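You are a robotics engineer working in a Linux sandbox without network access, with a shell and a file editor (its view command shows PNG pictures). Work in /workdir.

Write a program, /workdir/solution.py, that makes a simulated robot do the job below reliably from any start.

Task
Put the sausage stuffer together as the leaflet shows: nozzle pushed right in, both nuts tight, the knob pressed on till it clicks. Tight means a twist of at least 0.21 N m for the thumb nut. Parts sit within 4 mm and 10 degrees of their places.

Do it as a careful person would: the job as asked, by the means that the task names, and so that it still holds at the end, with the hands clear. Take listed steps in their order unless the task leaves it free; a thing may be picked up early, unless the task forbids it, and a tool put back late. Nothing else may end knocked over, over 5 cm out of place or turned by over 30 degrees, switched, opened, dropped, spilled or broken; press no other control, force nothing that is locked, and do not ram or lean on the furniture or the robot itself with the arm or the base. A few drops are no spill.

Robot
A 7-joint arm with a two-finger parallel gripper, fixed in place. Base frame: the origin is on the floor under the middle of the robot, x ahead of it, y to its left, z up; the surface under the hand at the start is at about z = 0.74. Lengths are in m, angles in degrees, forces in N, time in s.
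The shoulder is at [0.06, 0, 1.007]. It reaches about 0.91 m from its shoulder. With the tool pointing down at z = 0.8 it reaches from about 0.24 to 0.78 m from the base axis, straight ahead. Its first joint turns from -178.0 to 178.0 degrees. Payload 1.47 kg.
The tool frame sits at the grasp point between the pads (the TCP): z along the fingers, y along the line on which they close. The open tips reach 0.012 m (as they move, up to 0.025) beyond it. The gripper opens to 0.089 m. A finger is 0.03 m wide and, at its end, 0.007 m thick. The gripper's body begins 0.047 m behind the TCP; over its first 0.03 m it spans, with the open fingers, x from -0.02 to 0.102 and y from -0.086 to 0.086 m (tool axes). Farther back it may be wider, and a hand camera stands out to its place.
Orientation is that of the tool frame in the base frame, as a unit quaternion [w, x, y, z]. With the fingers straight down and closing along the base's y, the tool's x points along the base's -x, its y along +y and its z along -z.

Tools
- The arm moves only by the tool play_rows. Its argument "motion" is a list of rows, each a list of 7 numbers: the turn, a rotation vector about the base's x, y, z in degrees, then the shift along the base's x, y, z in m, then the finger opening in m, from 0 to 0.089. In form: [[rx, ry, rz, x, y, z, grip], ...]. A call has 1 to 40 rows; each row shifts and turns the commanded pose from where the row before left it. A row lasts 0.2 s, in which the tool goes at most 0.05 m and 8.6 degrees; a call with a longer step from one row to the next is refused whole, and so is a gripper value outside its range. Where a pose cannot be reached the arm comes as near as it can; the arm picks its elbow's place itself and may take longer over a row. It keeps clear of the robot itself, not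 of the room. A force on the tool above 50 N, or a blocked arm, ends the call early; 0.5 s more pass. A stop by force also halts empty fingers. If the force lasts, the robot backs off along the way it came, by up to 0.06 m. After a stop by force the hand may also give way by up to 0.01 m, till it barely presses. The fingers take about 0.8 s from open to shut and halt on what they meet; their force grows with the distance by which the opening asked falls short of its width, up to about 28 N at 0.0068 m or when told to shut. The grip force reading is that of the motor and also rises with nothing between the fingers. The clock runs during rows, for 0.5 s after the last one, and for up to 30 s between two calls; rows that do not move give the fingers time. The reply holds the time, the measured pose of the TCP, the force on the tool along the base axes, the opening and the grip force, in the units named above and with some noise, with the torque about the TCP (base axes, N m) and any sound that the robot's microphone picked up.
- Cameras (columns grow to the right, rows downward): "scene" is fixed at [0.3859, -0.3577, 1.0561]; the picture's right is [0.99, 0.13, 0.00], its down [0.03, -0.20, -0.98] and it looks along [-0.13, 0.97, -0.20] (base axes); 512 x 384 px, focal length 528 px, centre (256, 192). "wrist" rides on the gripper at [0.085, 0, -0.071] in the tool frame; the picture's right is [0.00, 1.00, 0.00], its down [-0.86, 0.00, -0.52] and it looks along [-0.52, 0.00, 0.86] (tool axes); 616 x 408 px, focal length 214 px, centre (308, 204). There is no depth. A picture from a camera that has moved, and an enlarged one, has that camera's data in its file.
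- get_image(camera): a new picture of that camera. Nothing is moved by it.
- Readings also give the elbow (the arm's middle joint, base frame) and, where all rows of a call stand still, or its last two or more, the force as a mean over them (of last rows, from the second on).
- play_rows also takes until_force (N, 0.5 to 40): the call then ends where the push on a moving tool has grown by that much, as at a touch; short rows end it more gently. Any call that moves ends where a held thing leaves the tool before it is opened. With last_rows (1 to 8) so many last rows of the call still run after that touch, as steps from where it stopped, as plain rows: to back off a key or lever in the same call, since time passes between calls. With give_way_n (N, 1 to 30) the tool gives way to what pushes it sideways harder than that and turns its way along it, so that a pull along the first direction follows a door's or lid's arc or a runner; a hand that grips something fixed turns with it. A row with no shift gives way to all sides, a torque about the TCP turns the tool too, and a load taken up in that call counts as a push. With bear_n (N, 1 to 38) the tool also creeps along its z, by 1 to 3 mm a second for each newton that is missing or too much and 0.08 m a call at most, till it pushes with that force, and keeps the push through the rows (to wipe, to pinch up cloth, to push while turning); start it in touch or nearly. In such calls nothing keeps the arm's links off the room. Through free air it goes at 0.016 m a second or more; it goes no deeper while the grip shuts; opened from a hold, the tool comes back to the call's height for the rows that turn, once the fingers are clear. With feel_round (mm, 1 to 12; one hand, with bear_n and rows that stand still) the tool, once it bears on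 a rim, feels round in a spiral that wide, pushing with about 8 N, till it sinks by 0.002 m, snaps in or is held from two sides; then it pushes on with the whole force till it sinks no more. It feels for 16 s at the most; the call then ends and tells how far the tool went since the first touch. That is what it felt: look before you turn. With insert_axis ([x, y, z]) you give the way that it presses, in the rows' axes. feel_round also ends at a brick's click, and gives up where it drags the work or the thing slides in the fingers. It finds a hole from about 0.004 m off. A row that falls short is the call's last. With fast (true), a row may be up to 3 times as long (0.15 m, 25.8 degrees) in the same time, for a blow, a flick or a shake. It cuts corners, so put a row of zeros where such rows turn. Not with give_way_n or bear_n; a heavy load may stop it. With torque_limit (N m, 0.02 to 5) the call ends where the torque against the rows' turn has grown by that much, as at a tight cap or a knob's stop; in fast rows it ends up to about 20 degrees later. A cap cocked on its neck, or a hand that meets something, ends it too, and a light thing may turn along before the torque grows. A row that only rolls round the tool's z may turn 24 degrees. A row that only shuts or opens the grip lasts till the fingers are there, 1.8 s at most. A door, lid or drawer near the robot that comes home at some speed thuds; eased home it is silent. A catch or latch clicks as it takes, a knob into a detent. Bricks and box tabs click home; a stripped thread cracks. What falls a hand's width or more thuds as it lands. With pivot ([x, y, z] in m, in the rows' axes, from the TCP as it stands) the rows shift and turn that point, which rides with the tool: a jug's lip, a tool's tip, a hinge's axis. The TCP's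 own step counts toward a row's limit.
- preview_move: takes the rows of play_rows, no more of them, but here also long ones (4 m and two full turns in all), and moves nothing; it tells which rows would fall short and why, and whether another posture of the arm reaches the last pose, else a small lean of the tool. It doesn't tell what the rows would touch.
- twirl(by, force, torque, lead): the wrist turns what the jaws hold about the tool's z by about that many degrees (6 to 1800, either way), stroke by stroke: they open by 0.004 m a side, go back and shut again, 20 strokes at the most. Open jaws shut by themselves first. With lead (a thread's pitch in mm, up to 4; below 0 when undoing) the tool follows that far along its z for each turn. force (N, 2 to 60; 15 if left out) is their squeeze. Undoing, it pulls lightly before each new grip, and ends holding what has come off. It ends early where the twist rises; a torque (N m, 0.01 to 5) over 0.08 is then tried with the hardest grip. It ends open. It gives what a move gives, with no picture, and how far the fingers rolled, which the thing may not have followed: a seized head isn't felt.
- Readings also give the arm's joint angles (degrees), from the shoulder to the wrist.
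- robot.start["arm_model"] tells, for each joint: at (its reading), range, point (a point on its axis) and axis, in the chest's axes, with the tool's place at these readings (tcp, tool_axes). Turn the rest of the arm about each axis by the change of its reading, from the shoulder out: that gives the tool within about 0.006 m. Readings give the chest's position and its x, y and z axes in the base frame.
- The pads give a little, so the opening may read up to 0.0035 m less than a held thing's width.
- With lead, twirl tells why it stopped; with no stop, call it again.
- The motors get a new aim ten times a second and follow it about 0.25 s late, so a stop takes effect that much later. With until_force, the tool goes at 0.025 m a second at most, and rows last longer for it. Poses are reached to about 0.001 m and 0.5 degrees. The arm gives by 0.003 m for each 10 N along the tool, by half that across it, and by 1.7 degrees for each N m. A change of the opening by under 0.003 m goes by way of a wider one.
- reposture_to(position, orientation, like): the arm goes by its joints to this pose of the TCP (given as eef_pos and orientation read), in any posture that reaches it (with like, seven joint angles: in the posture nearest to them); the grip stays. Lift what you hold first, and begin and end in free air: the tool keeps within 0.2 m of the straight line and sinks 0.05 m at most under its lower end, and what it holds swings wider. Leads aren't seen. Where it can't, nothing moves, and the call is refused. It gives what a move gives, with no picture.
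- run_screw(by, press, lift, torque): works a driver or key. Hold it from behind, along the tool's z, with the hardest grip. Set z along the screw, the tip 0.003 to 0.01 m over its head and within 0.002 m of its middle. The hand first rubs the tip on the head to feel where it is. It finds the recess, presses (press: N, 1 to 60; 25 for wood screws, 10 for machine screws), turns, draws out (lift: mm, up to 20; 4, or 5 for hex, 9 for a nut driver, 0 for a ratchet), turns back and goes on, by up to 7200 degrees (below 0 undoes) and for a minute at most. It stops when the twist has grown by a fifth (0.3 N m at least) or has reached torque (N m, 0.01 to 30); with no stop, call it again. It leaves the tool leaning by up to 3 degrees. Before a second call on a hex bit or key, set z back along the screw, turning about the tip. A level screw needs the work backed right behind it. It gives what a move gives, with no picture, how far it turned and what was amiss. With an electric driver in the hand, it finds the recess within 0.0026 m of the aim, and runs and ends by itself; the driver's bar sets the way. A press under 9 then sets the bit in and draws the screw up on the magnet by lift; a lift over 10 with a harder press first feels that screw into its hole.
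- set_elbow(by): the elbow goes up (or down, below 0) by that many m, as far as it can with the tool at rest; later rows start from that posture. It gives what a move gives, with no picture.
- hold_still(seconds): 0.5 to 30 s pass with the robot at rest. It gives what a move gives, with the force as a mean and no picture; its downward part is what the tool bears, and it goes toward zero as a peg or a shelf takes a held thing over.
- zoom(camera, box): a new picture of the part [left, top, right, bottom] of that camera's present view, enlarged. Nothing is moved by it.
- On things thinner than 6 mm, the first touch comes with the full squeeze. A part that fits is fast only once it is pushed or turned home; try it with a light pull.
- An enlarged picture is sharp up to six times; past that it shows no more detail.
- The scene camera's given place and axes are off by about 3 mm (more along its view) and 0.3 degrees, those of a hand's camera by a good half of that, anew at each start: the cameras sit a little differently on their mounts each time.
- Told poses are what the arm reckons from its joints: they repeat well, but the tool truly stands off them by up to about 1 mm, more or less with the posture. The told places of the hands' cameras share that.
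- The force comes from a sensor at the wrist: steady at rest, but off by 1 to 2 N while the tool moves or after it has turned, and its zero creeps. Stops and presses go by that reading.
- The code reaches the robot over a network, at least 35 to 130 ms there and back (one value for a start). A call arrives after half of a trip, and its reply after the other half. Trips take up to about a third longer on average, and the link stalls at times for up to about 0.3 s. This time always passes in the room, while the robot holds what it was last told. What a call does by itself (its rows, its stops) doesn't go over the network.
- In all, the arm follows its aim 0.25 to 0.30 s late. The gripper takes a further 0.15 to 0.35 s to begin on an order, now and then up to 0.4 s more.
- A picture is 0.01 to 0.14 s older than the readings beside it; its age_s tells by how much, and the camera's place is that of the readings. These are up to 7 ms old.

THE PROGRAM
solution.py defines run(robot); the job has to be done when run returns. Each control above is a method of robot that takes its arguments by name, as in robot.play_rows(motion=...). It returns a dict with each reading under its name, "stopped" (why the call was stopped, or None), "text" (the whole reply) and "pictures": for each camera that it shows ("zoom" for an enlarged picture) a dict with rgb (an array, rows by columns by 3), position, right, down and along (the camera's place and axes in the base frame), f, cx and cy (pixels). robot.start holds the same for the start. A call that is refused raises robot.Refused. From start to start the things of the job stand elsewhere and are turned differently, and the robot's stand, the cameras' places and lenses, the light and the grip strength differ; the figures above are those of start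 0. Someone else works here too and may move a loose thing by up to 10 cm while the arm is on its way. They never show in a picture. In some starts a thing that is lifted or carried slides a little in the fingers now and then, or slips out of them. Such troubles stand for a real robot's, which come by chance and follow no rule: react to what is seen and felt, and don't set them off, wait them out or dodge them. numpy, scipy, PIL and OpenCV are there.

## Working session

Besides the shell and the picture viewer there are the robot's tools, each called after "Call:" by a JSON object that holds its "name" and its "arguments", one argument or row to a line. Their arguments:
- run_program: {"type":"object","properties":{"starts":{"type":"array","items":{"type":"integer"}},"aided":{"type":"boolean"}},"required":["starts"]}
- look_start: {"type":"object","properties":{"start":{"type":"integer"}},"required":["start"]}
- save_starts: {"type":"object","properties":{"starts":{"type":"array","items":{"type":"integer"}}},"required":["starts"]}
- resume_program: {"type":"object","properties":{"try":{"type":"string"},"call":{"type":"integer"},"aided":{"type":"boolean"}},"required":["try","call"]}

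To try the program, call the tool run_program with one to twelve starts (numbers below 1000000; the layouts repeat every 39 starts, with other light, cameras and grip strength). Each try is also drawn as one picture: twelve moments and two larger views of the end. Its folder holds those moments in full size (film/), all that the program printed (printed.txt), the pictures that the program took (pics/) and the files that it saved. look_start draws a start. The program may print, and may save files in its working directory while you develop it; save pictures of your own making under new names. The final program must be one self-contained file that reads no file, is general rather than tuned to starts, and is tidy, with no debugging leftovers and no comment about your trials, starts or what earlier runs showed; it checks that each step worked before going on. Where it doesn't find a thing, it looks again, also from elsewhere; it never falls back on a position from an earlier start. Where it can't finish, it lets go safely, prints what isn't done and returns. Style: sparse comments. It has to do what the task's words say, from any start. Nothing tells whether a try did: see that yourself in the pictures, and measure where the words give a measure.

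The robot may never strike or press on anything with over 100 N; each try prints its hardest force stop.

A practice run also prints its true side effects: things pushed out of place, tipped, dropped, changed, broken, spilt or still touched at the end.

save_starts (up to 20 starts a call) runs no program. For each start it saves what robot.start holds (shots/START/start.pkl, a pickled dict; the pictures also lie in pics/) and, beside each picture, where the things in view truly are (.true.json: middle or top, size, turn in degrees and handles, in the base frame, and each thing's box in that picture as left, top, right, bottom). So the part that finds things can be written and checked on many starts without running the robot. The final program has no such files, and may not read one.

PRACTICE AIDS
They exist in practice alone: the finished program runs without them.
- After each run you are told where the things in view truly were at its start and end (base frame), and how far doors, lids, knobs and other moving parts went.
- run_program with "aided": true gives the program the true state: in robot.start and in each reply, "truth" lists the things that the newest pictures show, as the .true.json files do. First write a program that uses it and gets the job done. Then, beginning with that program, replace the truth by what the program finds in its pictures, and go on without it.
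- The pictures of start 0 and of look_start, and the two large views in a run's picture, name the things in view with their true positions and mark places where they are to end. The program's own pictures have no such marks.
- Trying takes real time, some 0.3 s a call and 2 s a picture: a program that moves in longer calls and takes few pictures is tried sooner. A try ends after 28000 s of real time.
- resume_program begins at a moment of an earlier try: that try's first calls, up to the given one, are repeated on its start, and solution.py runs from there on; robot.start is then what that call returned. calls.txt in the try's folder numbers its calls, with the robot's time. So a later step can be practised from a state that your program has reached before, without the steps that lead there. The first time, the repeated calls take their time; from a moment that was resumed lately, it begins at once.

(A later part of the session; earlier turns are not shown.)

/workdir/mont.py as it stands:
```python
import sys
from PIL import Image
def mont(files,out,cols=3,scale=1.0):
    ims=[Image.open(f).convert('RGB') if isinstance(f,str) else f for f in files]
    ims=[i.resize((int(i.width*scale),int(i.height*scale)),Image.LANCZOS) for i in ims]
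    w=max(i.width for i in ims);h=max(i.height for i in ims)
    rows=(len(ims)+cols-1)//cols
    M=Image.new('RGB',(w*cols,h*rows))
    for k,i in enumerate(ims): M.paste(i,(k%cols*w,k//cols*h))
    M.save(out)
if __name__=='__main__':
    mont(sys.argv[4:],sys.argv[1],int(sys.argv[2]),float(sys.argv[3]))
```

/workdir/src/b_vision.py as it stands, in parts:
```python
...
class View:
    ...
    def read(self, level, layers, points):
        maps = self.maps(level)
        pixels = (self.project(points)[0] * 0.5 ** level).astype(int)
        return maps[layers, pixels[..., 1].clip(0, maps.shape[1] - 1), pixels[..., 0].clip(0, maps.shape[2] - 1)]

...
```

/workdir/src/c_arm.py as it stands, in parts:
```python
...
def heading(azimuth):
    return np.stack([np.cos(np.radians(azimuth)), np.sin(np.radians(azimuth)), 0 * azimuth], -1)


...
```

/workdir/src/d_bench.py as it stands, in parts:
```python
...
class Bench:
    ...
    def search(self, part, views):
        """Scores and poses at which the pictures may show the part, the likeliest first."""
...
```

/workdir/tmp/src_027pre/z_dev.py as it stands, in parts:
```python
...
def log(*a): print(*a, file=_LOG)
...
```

Call:
{"name": "run_program", "arguments": {
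  "starts": [90,93,94,98,99,100,101,102,103,78,81,95],
  "aided": true
}}

```text
start 90: the program ran to its end; ended at 839 s after 236 calls; force stops 0; side effects: none; picture: runs/030_start90/film.png
truly, at the start (base frame, m): stuffer barrel middle [0.308, -0.003, 0.809], turned -162.0 degrees; stuffer nozzle middle [0.436, 0.31, 0.771], turned -90.0 degrees; stuffer piston middle [0.315, -0.118, 0.837], turned -109.0 degrees; stuffer crossbar middle [0.513, -0.213, 0.76], turned 174.0 degrees; stop ring middle [0.306, 0.219, 0.763], turned 159.0 degrees; thumb nut middle [0.379, -0.13, 0.763], turned -176.0 degrees; thumb nut middle [0.314, -0.185, 0.763], turned 155.0 degrees; palm knob middle [0.353, -0.259, 0.771], turned 116.0 degrees; stuffer frame middle [0.48, 0.04, 0.83], turned -90.0 degrees; long blue board middle [0.45, 0.04, 0.756], turned -90.0 degrees; sausage stuffer leaflet middle [0.72, 0.04, 0.873], turned -90.0 degrees
truly, at the end (base frame, m): stuffer barrel middle [0.468, 0.041, 0.823], turned -90.0 degrees; stuffer nozzle middle [0.403, 0.04, 0.784], turned -89.0 degrees; stuffer piston middle [0.481, 0.04, 0.856], turned -77.0 degrees; stuffer crossbar middle [0.48, 0.041, 0.885], turned -90.0 degrees; stop ring middle [0.48, 0.041, 0.901], turned 128.0 degrees; thumb nut middle [0.48, 0.104, 0.901], turned -160.0 degrees; thumb nut middle [0.48, -0.024, 0.901], turned 158.0 degrees; palm knob middle [0.481, 0.04, 0.943], turned 161.0 degrees; stuffer frame middle [0.48, 0.04, 0.83], turned -90.0 degrees; long blue board middle [0.45, 0.04, 0.756], turned -90.0 degrees; sausage stuffer leaflet middle [0.72, 0.04, 0.873], turned -90.0 degrees
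The stuffer is put together.

start 93: the program ran to its end; ended at 924 s after 285 calls; force stops 0; side effects: none; picture: runs/030_start93/film.png
truly, at the start (base frame, m): stuffer barrel middle [0.181, 0.409, 0.809], turned 5.0 degrees; stuffer nozzle middle [0.124, 0.634, 0.771], turned -45.0 degrees; stuffer piston middle [0.263, 0.325, 0.837], turned 115.0 degrees; stuffer crossbar middle [0.564, 0.267, 0.76], turned -84.0 degrees; stop ring middle [0.288, 0.411, 0.763], turned -16.0 degrees; thumb nut middle [0.31, 0.26, 0.763], turned -140.0 degrees; thumb nut middle [0.383, 0.187, 0.763], turned -59.0 degrees; palm knob middle [0.428, 0.151, 0.771], turned 45.0 degrees; stuffer frame middle [0.346, 0.474, 0.83], turned -45.0 degrees; long blue board middle [0.325, 0.453, 0.756], turned -45.0 degrees
truly, at the end (base frame, m): stuffer barrel middle [0.338, 0.466, 0.823], turned -46.0 degrees; stuffer nozzle middle [0.292, 0.42, 0.784], turned -44.0 degrees; stuffer piston middle [0.347, 0.474, 0.856], turned 113.0 degrees; stuffer crossbar middle [0.347, 0.474, 0.885], turned -45.0 degrees; stop ring middle [0.347, 0.475, 0.901], turned -122.0 degrees; thumb nut middle [0.301, 0.519, 0.901], turned -147.0 degrees; thumb nut middle [0.392, 0.428, 0.901], turned -161.0 degrees; palm knob middle [0.347, 0.474, 0.943], turned 74.0 degrees; stuffer frame middle [0.347, 0.474, 0.83], turned -45.0 degrees; long blue board middle [0.325, 0.453, 0.756], turned -45.0 degrees; sausage stuffer leaflet middle [0.516, 0.643, 0.873], turned -45.0 degrees
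The stuffer is put together.

start 94: the program ran to its end; ended at 1054 s after 325 calls; force stops 0; side effects: none; picture: runs/030_start94/film.png
truly, at the start (base frame, m): stuffer barrel middle [0.301, 0.217, 0.809], turned -158.0 degrees; stuffer nozzle middle [0.436, 0.41, 0.771], turned -90.0 degrees; stuffer piston middle [0.477, -0.061, 0.837], turned -2.0 degrees; stuffer crossbar middle [0.558, -0.136, 0.76], turned 164.0 degrees; stop ring middle [0.401, 0.196, 0.763], turned -50.0 degrees; thumb nut middle [0.378, 0.023, 0.763], turned 83.0 degrees; thumb nut middle [0.303, -0.029, 0.763], turned 64.0 degrees; palm knob middle [0.347, -0.208, 0.771], turned 162.0 degrees; stuffer frame middle [0.48, 0.14, 0.83], turned -90.0 degrees; long blue board middle [0.45, 0.14, 0.756], turned -90.0 degrees; sausage stuffer leaflet middle [0.727, 0.133, 0.873], turned -90.0 degrees
truly, at the end (base frame, m): stuffer barrel middle [0.468, 0.14, 0.823], turned -91.0 degrees; stuffer nozzle middle [0.403, 0.142, 0.784], turned -90.0 degrees; stuffer piston middle [0.48, 0.14, 0.856], turned 27.0 degrees; stuffer crossbar middle [0.48, 0.139, 0.885], turned -90.0 degrees; stop ring middle [0.48, 0.14, 0.901], turned -66.0 degrees; thumb nut middle [0.48, 0.076, 0.901], turned 76.0 degrees; thumb nut middle [0.48, 0.204, 0.901], turned 9.0 degrees; palm knob middle [0.48, 0.14, 0.943], turned -141.0 degrees; stuffer frame middle [0.48, 0.14, 0.83], turned -90.0 degrees; long blue board middle [0.45, 0.14, 0.756], turned -90.0 degrees; sausage stuffer leaflet middle [0.727, 0.133, 0.873], turned -90.0 degrees
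trying again: the part slipped out of the fingers
trying again: the nozzle does not sit right
The stuffer is put together.

start 98: the program ran to its end; ended at 806 s after 226 calls; force stops 0; side effects: none; picture: runs/030_start98/film.png
truly, at the start (base frame, m): stuffer barrel middle [0.524, 0.185, 0.809], turned -65.0 degrees; stuffer nozzle middle [0.436, 0.31, 0.771], turned -90.0 degrees; stuffer piston middle [0.478, -0.102, 0.837], turned 89.0 degrees; stuffer crossbar middle [0.503, -0.24, 0.76], turned -122.0 degrees; stop ring middle [0.436, 0.197, 0.763], turned 21.0 degrees; thumb nut middle [0.336, -0.088, 0.763], turned 71.0 degrees; thumb nut middle [0.383, -0.23, 0.763], turned -166.0 degrees; palm knob middle [0.35, -0.284, 0.771], turned -88.0 degrees; stuffer frame middle [0.48, 0.04, 0.83], turned -90.0 degrees; long blue board middle [0.45, 0.04, 0.756], turned -90.0 degrees; sausage stuffer leaflet middle [0.723, 0.036, 0.873], turned -89.0 degrees
truly, at the end (base frame, m): stuffer barrel middle [0.468, 0.04, 0.823], turned -90.0 degrees; stuffer nozzle middle [0.403, 0.04, 0.784], turned -89.0 degrees; stuffer piston middle [0.48, 0.04, 0.856], turned 104.0 degrees; stuffer crossbar middle [0.479, 0.04, 0.885], turned -90.0 degrees; stop ring middle [0.48, 0.04, 0.901], turned 5.0 degrees; thumb nut middle [0.48, -0.024, 0.901], turned 67.0 degrees; thumb nut middle [0.479, 0.104, 0.901], turned -127.0 degrees; palm knob middle [0.48, 0.04, 0.943], turned -44.0 degrees; stuffer frame middle [0.48, 0.04, 0.83], turned -90.0 degrees; long blue board middle [0.45, 0.04, 0.756], turned -90.0 degrees; sausage stuffer leaflet middle [0.723, 0.036, 0.873], turned -89.0 degrees
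The stuffer is put together.

start 99: the program ran to its end; ended at 907 s after 269 calls; force stops 0; side effects: none; picture: runs/030_start99/film.png
truly, at the start (base frame, m): stuffer barrel middle [0.344, 0.175, 0.809], turned 17.0 degrees; stuffer nozzle middle [0.436, 0.31, 0.771], turned -90.0 degrees; stuffer piston middle [0.576, -0.091, 0.837], turned -63.0 degrees; stuffer crossbar middle [0.378, 0.028, 0.76], turned 84.0 degrees; stop ring middle [0.586, -0.001, 0.763], turned -131.0 degrees; thumb nut middle [0.401, -0.175, 0.763], turned 164.0 degrees; thumb nut middle [0.324, -0.229, 0.763], turned -77.0 degrees; palm knob middle [0.399, -0.299, 0.771], turned 101.0 degrees; stuffer frame middle [0.48, 0.04, 0.83], turned -90.0 degrees; long blue board middle [0.45, 0.04, 0.756], turned -90.0 degrees
truly, at the end (base frame, m): stuffer barrel middle [0.468, 0.041, 0.823], turned -90.0 degrees; stuffer nozzle middle [0.403, 0.04, 0.784], turned -88.0 degrees; stuffer piston middle [0.48, 0.041, 0.856], turned -48.0 degrees; stuffer crossbar middle [0.48, 0.04, 0.885], turned 90.0 degrees; stop ring middle [0.48, 0.041, 0.901], turned -131.0 degrees; thumb nut middle [0.48, 0.104, 0.901], turned -178.0 degrees; thumb nut middle [0.48, -0.024, 0.901], turned -58.0 degrees; palm knob middle [0.48, 0.041, 0.943], turned 145.0 degrees; stuffer frame middle [0.48, 0.04, 0.83], turned -90.0 degrees; long blue board middle [0.45, 0.04, 0.756], turned -90.0 degrees; sausage stuffer leaflet middle [0.733, 0.008, 0.873], turned -90.0 degrees
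trying again: the stop ring is not where it was
The stuffer is put together.

start 100: the program ran to its end; ended at 1075 s after 345 calls; force stops 0; side effects: none; picture: runs/030_start100/film.png
truly, at the start (base frame, m): stuffer barrel middle [0.24, 0.643, 0.809], turned -20.0 degrees; stuffer nozzle middle [0.089, 0.669, 0.771], turned -45.0 degrees; stuffer piston middle [0.309, 0.272, 0.837], turned -153.0 degrees; stuffer crossbar middle [0.206, 0.424, 0.76], turned -22.0 degrees; stop ring middle [0.04, 0.541, 0.763], turned -155.0 degrees; thumb nut middle [0.4, 0.262, 0.763], turned -71.0 degrees; thumb nut middle [0.448, 0.202, 0.763], turned -63.0 degrees; palm knob middle [0.495, 0.157, 0.771], turned 134.0 degrees; long blue board middle [0.29, 0.488, 0.756], turned -45.0 degrees; stuffer frame middle [0.311, 0.509, 0.83], turned -45.0 degrees
truly, at the end (base frame, m): stuffer barrel middle [0.303, 0.501, 0.823], turned -45.0 degrees; stuffer nozzle middle [0.258, 0.455, 0.784], turned -43.0 degrees; stuffer piston middle [0.312, 0.51, 0.856], turned 134.0 degrees; stuffer crossbar middle [0.312, 0.509, 0.885], turned -45.0 degrees; stop ring middle [0.312, 0.509, 0.901], turned 174.0 degrees; thumb nut middle [0.266, 0.554, 0.901], turned -69.0 degrees; thumb nut middle [0.356, 0.464, 0.901], turned -42.0 degrees; palm knob middle [0.312, 0.51, 0.943], turned 178.0 degrees; stuffer frame middle [0.311, 0.509, 0.83], turned -45.0 degrees; long blue board middle [0.29, 0.488, 0.756], turned -45.0 degrees; sausage stuffer leaflet middle [0.481, 0.679, 0.873], turned -45.0 degrees
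trying again: the part slipped out of the fingers
trying again: the part slipped out of the fingers
trying again: the nozzle does not sit right
The stuffer is put together.

start 101: the program ran to its end; ended at 898 s after 283 calls; force stops 0; side effects: none; picture: runs/030_start101/film.png
truly, at the start (base frame, m): stuffer barrel middle [0.24, 0.572, 0.809], turned -20.0 degrees; stuffer nozzle middle [0.089, 0.598, 0.771], turned -45.0 degrees; stuffer piston middle [0.395, 0.139, 0.837], turned 150.0 degrees; stuffer crossbar middle [0.559, 0.237, 0.76], turned 53.0 degrees; stop ring middle [0.404, 0.462, 0.763], turned 34.0 degrees; thumb nut middle [0.32, 0.234, 0.763], turned 63.0 degrees; thumb nut middle [0.387, 0.263, 0.763], turned 22.0 degrees; palm knob middle [0.434, 0.071, 0.771], turned -146.0 degrees; stuffer frame middle [0.311, 0.438, 0.83], turned -45.0 degrees; long blue board middle [0.29, 0.417, 0.756], turned -45.0 degrees
truly, at the end (base frame, m): stuffer barrel middle [0.302, 0.431, 0.823], turned -45.0 degrees; stuffer nozzle middle [0.256, 0.384, 0.784], turned -44.0 degrees; stuffer piston middle [0.31, 0.439, 0.856], turned -165.0 degrees; stuffer crossbar middle [0.311, 0.439, 0.885], turned 135.0 degrees; stop ring middle [0.31, 0.44, 0.901], turned 49.0 degrees; thumb nut middle [0.266, 0.484, 0.901], turned 66.0 degrees; thumb nut middle [0.356, 0.393, 0.901], turned 12.0 degrees; palm knob middle [0.31, 0.439, 0.943], turned -101.0 degrees; stuffer frame middle [0.311, 0.438, 0.83], turned -45.0 degrees; long blue board middle [0.29, 0.417, 0.756], turned -45.0 degrees; sausage stuffer leaflet middle [0.481, 0.608, 0.873], turned -45.0 degrees
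trying again: the crossbar is not where it was
The stuffer is put together.

start 102: the program ran to its end; ended at 898 s after 269 calls; force stops 0; side effects: none; picture: runs/030_start102/film.png
truly, at the start (base frame, m): stuffer barrel middle [0.178, 0.348, 0.809], turned 106.0 degrees; stuffer nozzle middle [0.054, 0.634, 0.771], turned -45.0 degrees; stuffer piston middle [0.482, 0.354, 0.837], turned 124.0 degrees; stuffer crossbar middle [0.28, 0.359, 0.76], turned -45.0 degrees; stop ring middle [0.059, 0.448, 0.763], turned -72.0 degrees; thumb nut middle [0.26, 0.272, 0.763], turned 80.0 degrees; thumb nut middle [0.337, 0.165, 0.763], turned -91.0 degrees; palm knob middle [0.47, 0.161, 0.771], turned -159.0 degrees
truly, at the end (base frame, m): stuffer barrel middle [0.268, 0.466, 0.823], turned -45.0 degrees; stuffer nozzle middle [0.221, 0.419, 0.784], turned -44.0 degrees; stuffer piston middle [0.276, 0.475, 0.856], turned 155.0 degrees; stuffer crossbar middle [0.276, 0.474, 0.885], turned -45.0 degrees; stop ring middle [0.276, 0.475, 0.901], turned -102.0 degrees; thumb nut middle [0.321, 0.428, 0.901], turned 73.0 degrees; thumb nut middle [0.231, 0.519, 0.901], turned -90.0 degrees; palm knob middle [0.276, 0.475, 0.943], turned -114.0 degrees; stuffer frame middle [0.276, 0.474, 0.83], turned -45.0 degrees; long blue board middle [0.255, 0.453, 0.756], turned -45.0 degrees; sausage stuffer leaflet middle [0.445, 0.643, 0.873], turned -45.0 degrees
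trying again: the crossbar could not be taken where it lay
The stuffer is put together.

start 103: the program ran to its end; ended at 807 s after 233 calls; force stops 0; side effects: none; picture: runs/030_start103/film.png
truly, at the start (base frame, m): stuffer barrel middle [0.313, 0.431, 0.809], turned -134.0 degrees; stuffer nozzle middle [0.16, 0.74, 0.771], turned -45.0 degrees; stuffer piston middle [0.599, 0.309, 0.837], turned 176.0 degrees; stuffer crossbar middle [0.607, 0.454, 0.76], turned 37.0 degrees; stop ring middle [0.252, 0.549, 0.763], turned -78.0 degrees; thumb nut middle [0.449, 0.378, 0.763], turned -100.0 degrees; thumb nut middle [0.428, 0.333, 0.763], turned -45.0 degrees; palm knob middle [0.494, 0.252, 0.771], turned 9.0 degrees
truly, at the end (base frame, m): stuffer barrel middle [0.374, 0.571, 0.823], turned -45.0 degrees; stuffer nozzle middle [0.328, 0.524, 0.784], turned -43.0 degrees; stuffer piston middle [0.383, 0.58, 0.856], turned -154.0 degrees; stuffer crossbar middle [0.382, 0.58, 0.885], turned 134.0 degrees; stop ring middle [0.383, 0.58, 0.901], turned -108.0 degrees; thumb nut middle [0.427, 0.534, 0.901], turned -109.0 degrees; thumb nut middle [0.337, 0.625, 0.901], turned -7.0 degrees; palm knob middle [0.383, 0.58, 0.943], turned 39.0 degrees; stuffer frame middle [0.382, 0.58, 0.83], turned -45.0 degrees; long blue board middle [0.361, 0.559, 0.756], turned -45.0 degrees; sausage stuffer leaflet middle [0.551, 0.749, 0.873], turned -45.0 degrees
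The stuffer is put together.

start 78: the program ran to its end; ended at 972 s after 303 calls; force stops 0; side effects: none; picture: runs/030_start78/film.png
truly, at the start (base frame, m): stuffer barrel middle [0.275, 0.678, 0.809], turned -20.0 degrees; stuffer nozzle middle [0.125, 0.704, 0.771], turned -45.0 degrees; stuffer piston middle [0.237, 0.469, 0.837], turned 75.0 degrees; stuffer crossbar middle [0.481, 0.413, 0.76], turned 149.0 degrees; stop ring middle [0.271, 0.383, 0.763], turned 6.0 degrees; thumb nut middle [0.345, 0.41, 0.763], turned 86.0 degrees; thumb nut middle [0.326, 0.283, 0.754], turned -45.0 degrees; palm knob middle [0.431, 0.236, 0.771], turned 105.0 degrees; long blue board middle [0.325, 0.523, 0.756], turned -45.0 degrees; stuffer frame middle [0.346, 0.544, 0.83], turned -45.0 degrees
truly, at the end (base frame, m): stuffer barrel middle [0.338, 0.537, 0.823], turned -46.0 degrees; stuffer nozzle middle [0.291, 0.491, 0.784], turned -45.0 degrees; stuffer piston middle [0.347, 0.546, 0.856], turned 60.0 degrees; stuffer crossbar middle [0.347, 0.545, 0.885], turned 135.0 degrees; stop ring middle [0.347, 0.546, 0.901], turned 5.0 degrees; thumb nut middle [0.392, 0.499, 0.901], turned 78.0 degrees; thumb nut middle [0.301, 0.59, 0.901], turned 17.0 degrees; palm knob middle [0.347, 0.546, 0.943], turned 134.0 degrees; stuffer frame middle [0.347, 0.544, 0.83], turned -45.0 degrees; long blue board middle [0.325, 0.523, 0.756], turned -45.0 degrees; sausage stuffer leaflet middle [0.529, 0.71, 0.873], turned -43.0 degrees
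trying again: the second nut could not be taken where it lay
The stuffer is put together.

start 81: the program ran to its end; ended at 1013 s after 299 calls; force stops 0; side effects: none; picture: runs/030_start81/film.png
truly, at the start (base frame, m): stuffer barrel middle [0.258, 0.671, 0.809], turned 76.0 degrees; stuffer nozzle middle [0.16, 0.739, 0.771], turned -45.0 degrees; stuffer piston middle [0.595, 0.26, 0.837], turned -133.0 degrees; stuffer crossbar middle [0.584, 0.447, 0.76], turned -154.0 degrees; stop ring middle [0.398, 0.367, 0.763], turned -92.0 degrees; thumb nut middle [0.404, 0.287, 0.754], turned 119.0 degrees; thumb nut middle [0.508, 0.359, 0.763], turned 121.0 degrees; palm knob middle [0.488, 0.231, 0.771], turned -67.0 degrees; stuffer frame middle [0.382, 0.58, 0.83], turned -45.0 degrees; long blue board middle [0.361, 0.559, 0.756], turned -45.0 degrees
truly, at the end (base frame, m): stuffer barrel middle [0.373, 0.572, 0.823], turned -47.0 degrees; stuffer nozzle middle [0.325, 0.528, 0.784], turned -30.0 degrees; stuffer piston middle [0.382, 0.58, 0.856], turned -106.0 degrees; stuffer crossbar middle [0.382, 0.58, 0.885], turned -45.0 degrees; stop ring middle [0.382, 0.581, 0.901], turned -64.0 degrees; thumb nut middle [0.337, 0.625, 0.901], turned -178.0 degrees; thumb nut middle [0.427, 0.534, 0.901], turned 121.0 degrees; palm knob middle [0.382, 0.58, 0.943], turned -68.0 degrees; stuffer frame middle [0.382, 0.58, 0.83], turned -45.0 degrees; long blue board middle [0.361, 0.559, 0.756], turned -45.0 degrees; sausage stuffer leaflet middle [0.551, 0.749, 0.873], turned -45.0 degrees
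trying again: the part slipped out of the fingers
trying again: the first nut is not where it was
The stuffer is put together.

start 95: the program ran to its end; ended at 1006 s after 302 calls; force stops 0; side effects: none; picture: runs/030_start95/film.png
truly, at the start (base frame, m): stuffer barrel middle [0.474, 0.235, 0.809], turned -65.0 degrees; stuffer nozzle middle [0.386, 0.36, 0.771], turned -90.0 degrees; stuffer piston middle [0.348, 0.252, 0.837], turned 119.0 degrees; stuffer crossbar middle [0.367, -0.242, 0.76], turned 108.0 degrees; stop ring middle [0.239, 0.228, 0.751], turned -87.0 degrees; thumb nut middle [0.294, 0.033, 0.763], turned -50.0 degrees; thumb nut middle [0.239, -0.142, 0.754], turned 68.0 degrees; palm knob middle [0.251, -0.231, 0.771], turned -76.0 degrees
truly, at the end (base frame, m): stuffer barrel middle [0.418, 0.09, 0.823], turned -91.0 degrees; stuffer nozzle middle [0.353, 0.091, 0.784], turned -89.0 degrees; stuffer piston middle [0.429, 0.09, 0.856], turned 89.0 degrees; stuffer crossbar middle [0.43, 0.09, 0.885], turned 90.0 degrees; stop ring middle [0.43, 0.09, 0.901], turned 137.0 degrees; thumb nut middle [0.43, 0.026, 0.901], turned -85.0 degrees; thumb nut middle [0.43, 0.154, 0.901], turned 148.0 degrees; palm knob middle [0.429, 0.09, 0.943], turned -16.0 degrees; stuffer frame middle [0.43, 0.09, 0.83], turned -90.0 degrees; long blue board middle [0.4, 0.09, 0.756], turned -90.0 degrees; sausage stuffer leaflet middle [0.68, 0.088, 0.873], turned -90.0 degrees
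The stuffer is put together.
```

```bash
cd /workdir; cp -r src tmp/src_030; grep -H "verify nozzle" runs/030*/log.txt | cut -c6-; grep "nozzle verified" runs/030_start81/log.txt; for s in 94 100; do echo == $s; awk '/STEP nozzle/,/STEP piston/' runs/030_start$s/log.txt | grep -B22 -m1 "verify nozzle" | cut -c1-200 | grep -v "pic wrist\|views_round"; done
```

```text
030_start100/log.txt:   verify nozzle [ 2.3 -2.4  0.8] [-1.  -0.7 -0.4] 0.82
030_start100/log.txt:   verify nozzle [ 2.9 -2.9  0.6] [-1.8 -1.8 -0.6] 0.74
030_start100/log.txt:   verify nozzle [ 2.9 -2.9  0.8] [-0.9 -0.4 -0. ] 0.78
030_start101/log.txt:   verify nozzle [ 2.3 -2.5 -0.3] [-0.7 -0.7  0.1] 0.74
030_start101/log.txt:   verify nozzle [ 2.8 -3.1  0.2] [-1.4 -1.   1.2] 0.75
030_start102/log.txt:   verify nozzle [ 3.1 -3.3 -0.3] [-0.9 -1.1  0.4] 0.78
030_start102/log.txt:   verify nozzle [ 2.9 -3.1 -0.1] [-1.5 -1.6  0.1] 0.77
030_start103/log.txt:   verify nozzle [ 2.9 -2.9  0.4] [2.7 2.9 0.6] 0.56
030_start103/log.txt:   verify nozzle [ 3.5 -3.4 -0.4] [2.3 2.3 1.2] 0.57
030_start78/log.txt:   verify nozzle [ 2.6 -2.8 -0. ] [-0.7 -0.8  0.2] 0.78
030_start78/log.txt:   verify nozzle [ 2.9 -3.2 -0.2] [-1.4 -1.6  1. ] 0.74
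030_start81/log.txt:   verify nozzle [ 2.5 -2.7 -0.6] [-0.8 -0.6 -0.8] 0.77
030_start81/log.txt:   verify nozzle [ 2.8 -3.  -0.4] [-1.4 -1.2 -0.6] 0.76
030_start90/log.txt:   verify nozzle [-0.1 -3.3  0.9] [5.4 0.2 0.2] 0.58
030_start90/log.txt:   verify nozzle [-0.  -4.1  0.5] [-1.9 -0.   0.1] 0.87
030_start93/log.txt:   verify nozzle [ 2.8 -2.9  0.5] [-0.9 -0.8  0.4] 0.8
030_start93/log.txt:   verify nozzle [ 3.3 -3.4 -0.2] [-1.5 -1.4  0.1] 0.76
030_start94/log.txt:   verify nozzle [-0.1 -3.6  1.9] [-1.8  0.2  0.6] 0.77
030_start94/log.txt:   verify nozzle [-0.1 -4.5  0.4] [-2.5  0.   0.9] 0.76
030_start94/log.txt:   verify nozzle [-0.1 -3.8  0. ] [-1.2  0.2  1. ] 0.75
030_start95/log.txt:   verify nozzle [ 0.1 -4.1  0.6] [-0.6  0.1 -0. ] 0.78
030_start95/log.txt:   verify nozzle [ 0.3 -4.6  0.5] [-1.7  0.1  0.4] 0.77
030_start98/log.txt:   verify nozzle [-0.5 -3.9  0.3] [5.6 0.1 0.3] 0.58
030_start98/log.txt:   verify nozzle [-0.  -4.1  0.7] [-1.6  0.1 -0.1] 0.85
030_start99/log.txt:   verify nozzle [-0.  -3.5  0.5] [5.7 0.2 0.1] 0.58
030_start99/log.txt:   verify nozzle [-0.  -4.5  0.5] [4.9 0.3 0.8] 0.55
   @ nozzle verified c=[323.6 527.4 784.4] tilt=93.7 yaw=-47.6 ERR=[-1.4 -1.6  0.4] true tilt=94 yaw=-31.0
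   @ nozzle verified c=[323.5 527.1 784.3] tilt=94.1 yaw=-47.4 ERR=[-1.5 -0.9  0.3] true tilt=94 yaw=-30.0
== 94
  #65 nudge<lift<carry t=188/530 p=[0.4303, 0.4098, 0.8123] F=[-0.3, 0.2, -0.3] g=0.0189 q=[34, 28, 16, 108, -11, 46, -125] 
   hold nozzle 1.0 [-0.  0.  0.] [ 0. -0.  0.]
   @ nozzle held c=[435.1 409.7 800. ] tilt=90.1 yaw=-90.1 ERR=[-0.9 -0.3 -1. ] true tilt=90 yaw=-90.0
  #67 go<travel<insert t=196/544 p=[0.3657, 0.1419, 0.8111] F=[-0.1, 0.2, 0.0] g=0.0189 q=[16, -8, 10, 155, 2, 33, -155] 
   hold nozzle 1.0 [0. 0. 0.] [0. 0. 0.]
   @ nozzle held c=[370.5 141.7 798.8] tilt=90.0 yaw=-91.0 ERR=[-0.5 -0.3 -1.2] true tilt=90 yaw=-91.0
   @ barrel as base c=[469.1 140.  823. ] tilt=0.0 yaw=-90.9 ERR=[0.1 0.  0. ] true tilt=0 yaw=-91.0
  #70 place_exactly<insert<carry t=198/549 p=[0.3772, 0.1416, 0.8007] F=[-0.2, -0.3, -0.2] g=0.0189 q=[15, -4, 10, 154, 1, 30, -155] 
  #71 place_exactly<insert<carry t=199/550 p=[0.3771, 0.1416, 0.8008] F=[-0.2, 0.0, 0.0] g=0.0189 q=[15, -4, 10, 154, 1, 30, -155] 
  #72 feel<slide_in<insert t=205/564 p=[0.3993, 0.1416, 0.8004] F=[-0.7, 0.2, -1.0] g=0.0189 q=[14, 0, 9, 149, 0, 32, -156] stopped in row 28: the force on the tool changed by as much as was ask
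   short nozzle -0.9
  #73 grip<release<carry t=207/566 p=[0.3994, 0.1414, 0.8009] F=[0.1, -0.2, -0.1] g=0.039 q=[14, -1, 9, 150, 0, 31, -156] 
  #74 nudge<release<carry t=208/568 p=[0.3997, 0.1412, 0.8402] F=[0.0, 0.0, -0.1] g=0.039 q=[14, -7, 9, 148, 1, 39, -157] 
   @ frame assembly 0.76 0.21 c=[479.8 140.2 830.5] tilt=0.0 yaw=-90.2 ERR=[-0.2  0.2  0.5] true tilt=0 yaw=-90.0
   verify nozzle [-0.1 -3.6  1.9] [-1.8  0.2  0.6] 0.77
== 100
   hold nozzle 1.0 [-0. -0. -0.] [0. 0. 0.]
   @ nozzle held c=[ 89.9 668.7 800.3] tilt=90.4 yaw=-44.7 ERR=[-0.1 -0.3 -0.7] true tilt=90 yaw=-45.0
  #79 go<travel<insert t=207/599 p=[0.2291, 0.4262, 0.8099] F=[0.1, 0.1, -0.1] g=0.0189 q=[35, 15, 34, 130, -14, 39, -146] 
   hold nozzle 1.0 [-0.  0.  0.] [0. 0. 0.]
   @ nozzle held c=[233.2 430.1 798.1] tilt=90.0 yaw=-45.2 ERR=[ 0.2 -0.9 -0.9] true tilt=90 yaw=-45.0
   @ barrel as base c=[304.2 500.  823. ] tilt=0.0 yaw=-45.3 ERR=[1.2 0.  0. ] true tilt=0 yaw=-45.0
  #82 place_exactly<insert<carry t=208/604 p=[0.2372, 0.4331, 0.8001] F=[0.0, -0.1, 0.0] g=0.0189 q=[36, 18, 32, 128, -16, 38, -145] 
  #83 place_exactly<insert<carry t=210/606 p=[0.2377, 0.4345, 0.7998] F=[-0.2, 0.1, 0.0] g=0.0189 q=[36, 18, 32, 128, -16, 38, -145] 
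  #84 feel<slide_in<insert t=216/620 p=[0.2543, 0.4508, 0.7989] F=[0.2, 0.3, -1.1] g=0.0189 q=[38, 21, 29, 123, -16, 40, -147] stopped in row 28: the force on the tool changed by as much as was ask
   short nozzle -1.6
  #85 grip<release<carry t=217/622 p=[0.2542, 0.4507, 0.8001] F=[0.3, -0.1, 0.0] g=0.0292 q=[38, 21, 29, 123, -16, 40, -147] 
  #86 nudge<release<carry t=219/624 p=[0.2541, 0.4504, 0.8399] F=[0.2, 0.2, -0.2] g=0.0292 q=[36, 16, 32, 122, -12, 45, -150] 
   @ frame assembly 0.72 0.23 c=[311.4 508.8 830.5] tilt=0.0 yaw=-45.2 ERR=[ 0.4 -0.2  0.5] true tilt=0 yaw=-45.0
   verify nozzle [ 2.3 -2.4  0.8] [-1.  -0.7 -0.4] 0.82
```

View /workdir/runs/030_start81/film.png

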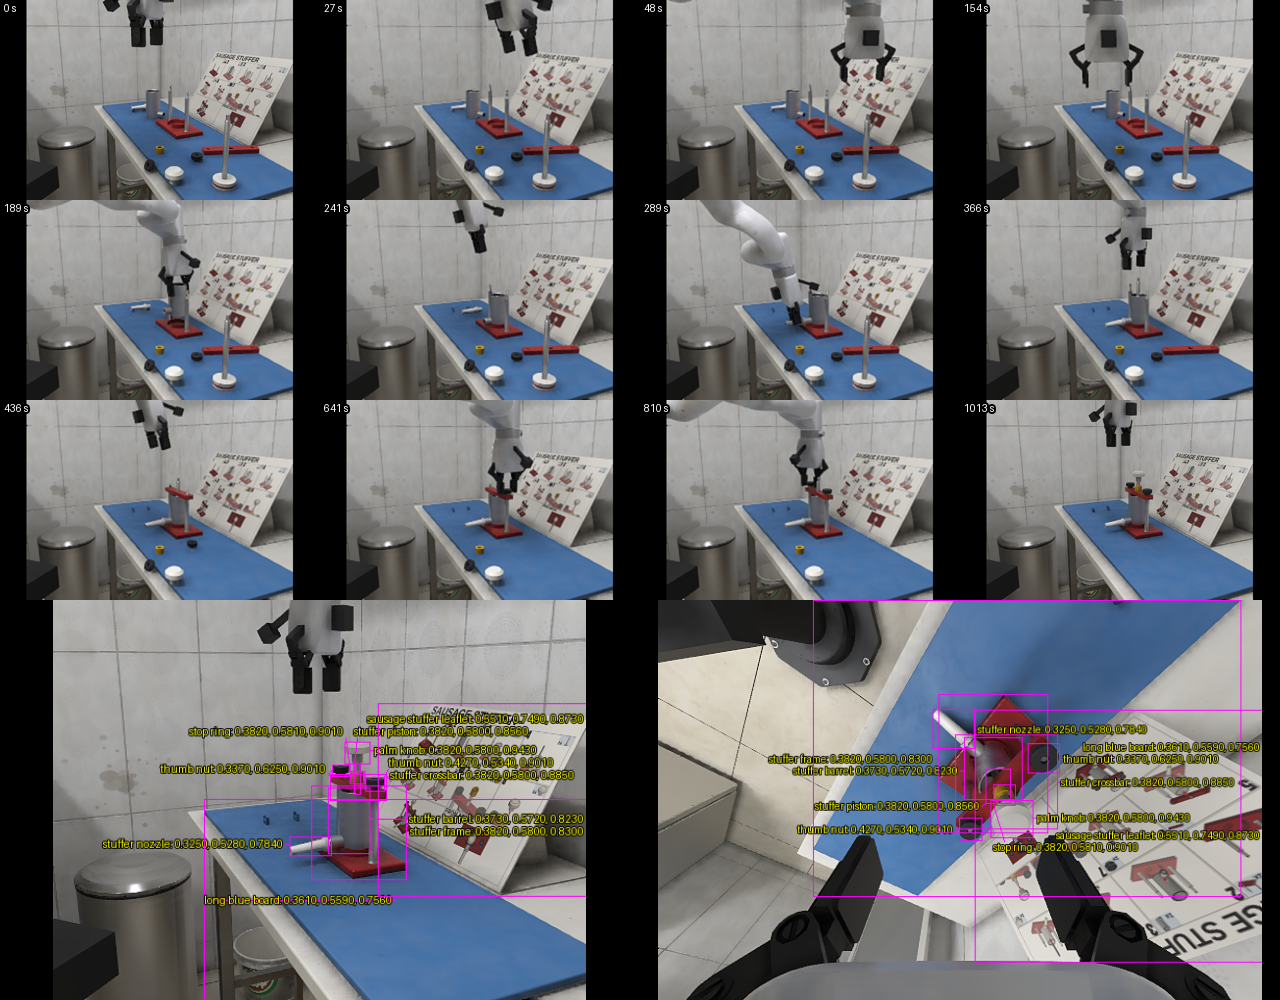

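```bash
cd /workdir; cat > tmp/t2.py <<'EOF'
from vt import *
import re
for D in sorted(glob.glob('runs/030_*')):
    L=open(D+'/log.txt').read().split('\n'); out=[]
    for i,l in enumerate(L):
        if 'verify nozzle' in l:
            n=[re.search(r'#(\d+) pic',k) for k in L[i-8:i]]; n=[m[1] for m in n if m][-1]
            tr={t['name'].split()[-1]:t for t in pickle.load(open(f'{D}/v{int(n):03d}.pkl','rb'))['truth']}
            b,z=tr.get('barrel'),tr['nozzle']; s=np.array(re.findall(r'\[(.*?)\]',l)[1].split(),float)
            way=heading(np.array(b['yaw']-90.)) if b else X
            out.append('true %.1f tilt %d est %.1f'%((np.array(z['centre'])-b['centre'])@way*1000+11.35-77.35 if b else 99,z['tilt'],s@way))
    print(D,out)
EOF
PYTHONPATH=.:$PYTHONPATH python3 tmp/t2.py; for s in 102 78; do echo == $s; grep -B14 -A12 -m1 "dislodge" runs/030_start$s/log.txt | cut -c1-170 | grep -v "pic wrist"; done
```

```text
runs/030_start100 ['true -0.2 tilt 93 est 1.2', 'true 0.5 tilt 95 est 2.5', 'true -1.7 tilt 94 est 0.9']
runs/030_start101 ['true -0.9 tilt 93 est 1.0', 'true -0.2 tilt 94 est 1.7']
runs/030_start102 ['true -0.9 tilt 94 est 1.4', 'true 0.5 tilt 95 est 2.2']
runs/030_start103 ['true -0.2 tilt 94 est -4.0', 'true -0.2 tilt 95 est -3.3']
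runs/030_start78 ['true -1.7 tilt 94 est 1.1', 'true -0.2 tilt 94 est 2.1']
runs/030_start81 ['true -0.9 tilt 94 est 1.0', 'true -0.9 tilt 94 est 1.8']
runs/030_start90 ['true -1.0 tilt 94 est -5.4', 'true -1.0 tilt 94 est 1.9']
runs/030_start93 ['true -1.0 tilt 94 est 1.2', 'true -1.0 tilt 95 est 2.1']
runs/030_start94 ['true -0.0 tilt 94 est 1.8', 'true 0.0 tilt 95 est 2.5', 'true -1.0 tilt 94 est 1.2']
runs/030_start95 ['true -1.0 tilt 94 est 0.6', 'true -1.0 tilt 94 est 1.7']
runs/030_start98 ['true -1.0 tilt 94 est -5.6', 'true -1.0 tilt 94 est 1.6']
runs/030_start99 ['true -1.0 tilt 94 est -5.7', 'true -1.0 tilt 94 est -4.9']
== 102
   @ knob candidate 0.70 c=[470.2 160.9 771. ] tilt=0.0 yaw=0.0 ERR=[ 0.2 -0.1  0. ] true tilt=0 yaw=-159.0
   @ stop ring candidate 0.53 c=[ 58.  447.6 762.9] tilt=2.3 yaw=-0.0 ERR=[-1.  -0.4 -0.1] true tilt=0 yaw=-72.0
  #28 go<travel<views_round t=104/391 p=[0.058, 0.4477, 0.975] F=[-0.1, -0.2, -0.4] g=0.0888 q=[80, -4, 10, 121, 1, 64, -81] 
  #30 go<travel<views_round t=109/397 p=[0.0576, 0.4472, 0.975] F=[-0.6, -0.8, -0.7] g=0.0888 q=[70, -5, 20, 120, 2, 64, 79] 
   @ stop ring studied 0.94 c=[ 58.6 447.4 762.9] tilt=0.0 yaw=0.0 ERR=[-0.4 -0.6 -0.1] true tilt=0 yaw=-72.0
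   @ first nut candidate 0.82 c=[259.5 272.4 763. ] tilt=0.0 yaw=-0.0 ERR=[-0.5  0.4  0. ] true tilt=0 yaw=80.0
   @ second nut candidate 0.72 c=[336.9 166.1 763. ] tilt=0.0 yaw=-0.0 ERR=[-0.1  1.1  0. ] true tilt=0 yaw=-91.0
  #32 go<travel<views_round t=117/413 p=[0.337, 0.1658, 0.9751] F=[-0.6, -0.5, -0.4] g=0.0888 q=[44, -30, -12, 143, -6, 67, 86] 
  #34 go<travel<views_round t=122/419 p=[0.3369, 0.1658, 0.9748] F=[-0.4, -0.4, -0.5] g=0.0888 q=[80, -41, -41, 142, -26, 73, -56] 
   @ second nut studied 0.90 c=[336.6 165.2 763. ] tilt=0.0 yaw=-0.0 ERR=[-0.4  0.2  0. ] true tilt=0 yaw=-91.0
  #36 grip<dislodge<choose t=128/440 p=[0.3368, 0.1659, 0.9748] F=[-0.4, -0.4, -0.5] g=0.0 q=[80, -41, -41, 142, -26, 73, -56] 
  #37 raise_elbow<travel<dislodge t=129/442 p=[0.3372, 0.1659, 0.9748] F=[-0.5, -0.6, -0.3] g=0.0 q=[54, -32, -20, 143, -11, 67, -70]  out of reach, approached as far as 
  #38 go<travel<dislodge t=133/446 p=[0.2796, 0.3588, 0.8121] F=[-0.3, -0.1, -0.2] g=0.0 q=[67, 6, -8, 139, 1, 35, -78] 
  #39 feel<dislodge<choose t=137/452 p=[0.2799, 0.3595, 0.7911] F=[0.0, 0.0, 0.3] g=0.0 q=[66, 9, -7, 139, 2, 32, -78] stopped in row 13: the force on the tool changed by
  #40 dislodge<choose<take t=143/474 p=[0.3494, 0.291, 0.7912] F=[-2.5, 1.5, 6.7] g=0.0 q=[57, 8, -11, 141, 3, 31, -92] 
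  #41 nudge<dislodge<choose t=144/477 p=[0.35, 0.2892, 0.8279] F=[0.0, 0.0, -0.1] g=0.0 q=[56, 2, -12, 140, 1, 38, -91] 
  #42 grip<withdraw<attempt t=146/479 p=[0.35, 0.2892, 0.8278] F=[-0.2, 0.0, -0.1] g=0.0119 q=[56, 2, -12, 140, 1, 38, -91] 
  #43 nudge<withdraw<attempt t=149/482 p=[0.3496, 0.2895, 1.0542] F=[-0.2, 0.1, -0.2] g=0.0119 q=[55, -14, -9, 117, -2, 77, -88] 
  #44 go<travel<overlook t=153/485 p=[0.4013, 0.2464, 1.0475] F=[-0.4, -0.5, -0.2] g=0.0119 q=[40, -23, -4, 130, 1, 58, -10] 
  #46 go<travel<overlook t=157/490 p=[0.2246, 0.4233, 1.0478] F=[0.0, -0.7, -0.3] g=0.0119 q=[48, -16, 21, 124, 0, 58, 24] 
  #48 go<travel<overlook t=161/494 p=[0.048, 0.5998, 1.0472] F=[-0.3, -0.3, -0.6] g=0.0119 q=[66, 19, 36, 86, -25, 71, 61] 
== 78
  #192 feel<slide_in<insert t=607/1137 p=[0.3657, 0.3479, 0.7808] F=[0.2, -0.2, 0.6] g=0.0296 q=[65, 16, -16, 134, 16, 26, -39] stopped in row 9: the force on the tool ch
   short second nut -0.4
  #193 grip<release<carry t=608/1139 p=[0.3656, 0.3479, 0.7808] F=[0.0, 0.1, 0.2] g=0.0495 q=[65, 16, -16, 134, 16, 26, -39] 
  #194 nudge<release<carry t=609/1140 p=[0.3658, 0.3478, 0.8221] F=[0.0, 0.2, 0.0] g=0.0495 q=[66, 10, -18, 134, 10, 33, -35] 
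  #195 go<travel<views_round t=612/1142 p=[0.3662, 0.3528, 0.9833] F=[0.1, 0.1, -0.1] g=0.0495 q=[65, -1, -16, 115, 0, 66, -80] 
  #196 grip<views_round<study t=614/1143 p=[0.3662, 0.3529, 0.9833] F=[0.0, 0.1, 0.0] g=0.0877 q=[65, -1, -16, 115, 0, 66, -80] 
  #198 go<travel<views_round t=619/1147 p=[0.3664, 0.3525, 0.9834] F=[-0.2, 0.1, 0.2] g=0.0877 q=[59, -1, -10, 116, 0, 65, 80] 
   @ second nut studied 0.68 c=[367.6 354.8 768.3] tilt=89.0 yaw=-14.6 ERR=[-0.4 -0.2  0.3] true tilt=90 yaw=-16.0
  #200 go<travel<take t=625/1153 p=[0.3636, 0.3415, 0.8299] F=[-0.2, -0.5, 0.0] g=0.0495 q=[61, 4, -10, 145, 73, 13, 86] 
   @ second nut refit 0.85 moved 0.8 c=[367.4 354.8 769. ] tilt=89.3 yaw=-16.8 ERR=[-0.6 -0.2  1. ] true tilt=90 yaw=-16.0
  #203 grip<dislodge<choose t=628/1159 p=[0.3636, 0.3417, 0.8303] F=[-0.1, -0.3, -0.2] g=0.0 q=[61, 4, -10, 145, 73, 13, 86] 
  #204 go<travel<dislodge t=631/1162 p=[0.3673, 0.3551, 0.8275] F=[-0.3, -0.1, 0.3] g=0.0 q=[49, 12, 0, 127, 0, 41, 156] 
  #205 feel<dislodge<choose t=634/1166 p=[0.3673, 0.355, 0.8066] F=[0.0, 0.0, 0.4] g=0.0 q=[49, 14, 0, 128, 0, 38, 156] stopped in row 13: the force on the tool changed b
  #206 dislodge<choose<take t=637/1171 p=[0.3948, 0.3702, 0.808] F=[0.5, 0.5, 3.0] g=0.0 q=[48, 19, 0, 122, 0, 40, 154] 
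  #207 nudge<dislodge<choose t=638/1173 p=[0.3936, 0.3689, 0.8452] F=[0.1, 0.1, -0.3] g=0.0 q=[48, 14, 0, 120, 0, 45, 154] 
  #208 grip<withdraw<attempt t=640/1174 p=[0.3937, 0.369, 0.8452] F=[0.1, 0.0, -0.2] g=0.0121 q=[48, 14, 0, 120, 0, 45, 154] 
  #209 nudge<withdraw<attempt t=643/1177 p=[0.3934, 0.369, 1.0554] F=[0.0, 0.1, -0.2] g=0.0121 q=[47, 4, 1, 98, 0, 78, 154] 
  #210 go<travel<overlook t=648/1181 p=[0.4712, 0.3167, 1.0475] F=[0.2, 0.1, -0.3] g=0.0121 q=[38, -4, -1, 112, 2, 57, -9] 
  #212 go<travel<overlook t=652/1185 p=[0.2939, 0.4936, 1.0475] F=[0.4, 0.0, -0.2] g=0.0121 q=[51, 2, 16, 105, -8, 59, 25] 
  #214 go<travel<overlook t=655/1189 p=[0.1175, 0.6702, 1.0478] F=[0.0, 0.0, -0.3] g=0.0121 q=[78, 34, 17, 61, -21, 76, 50] 
```

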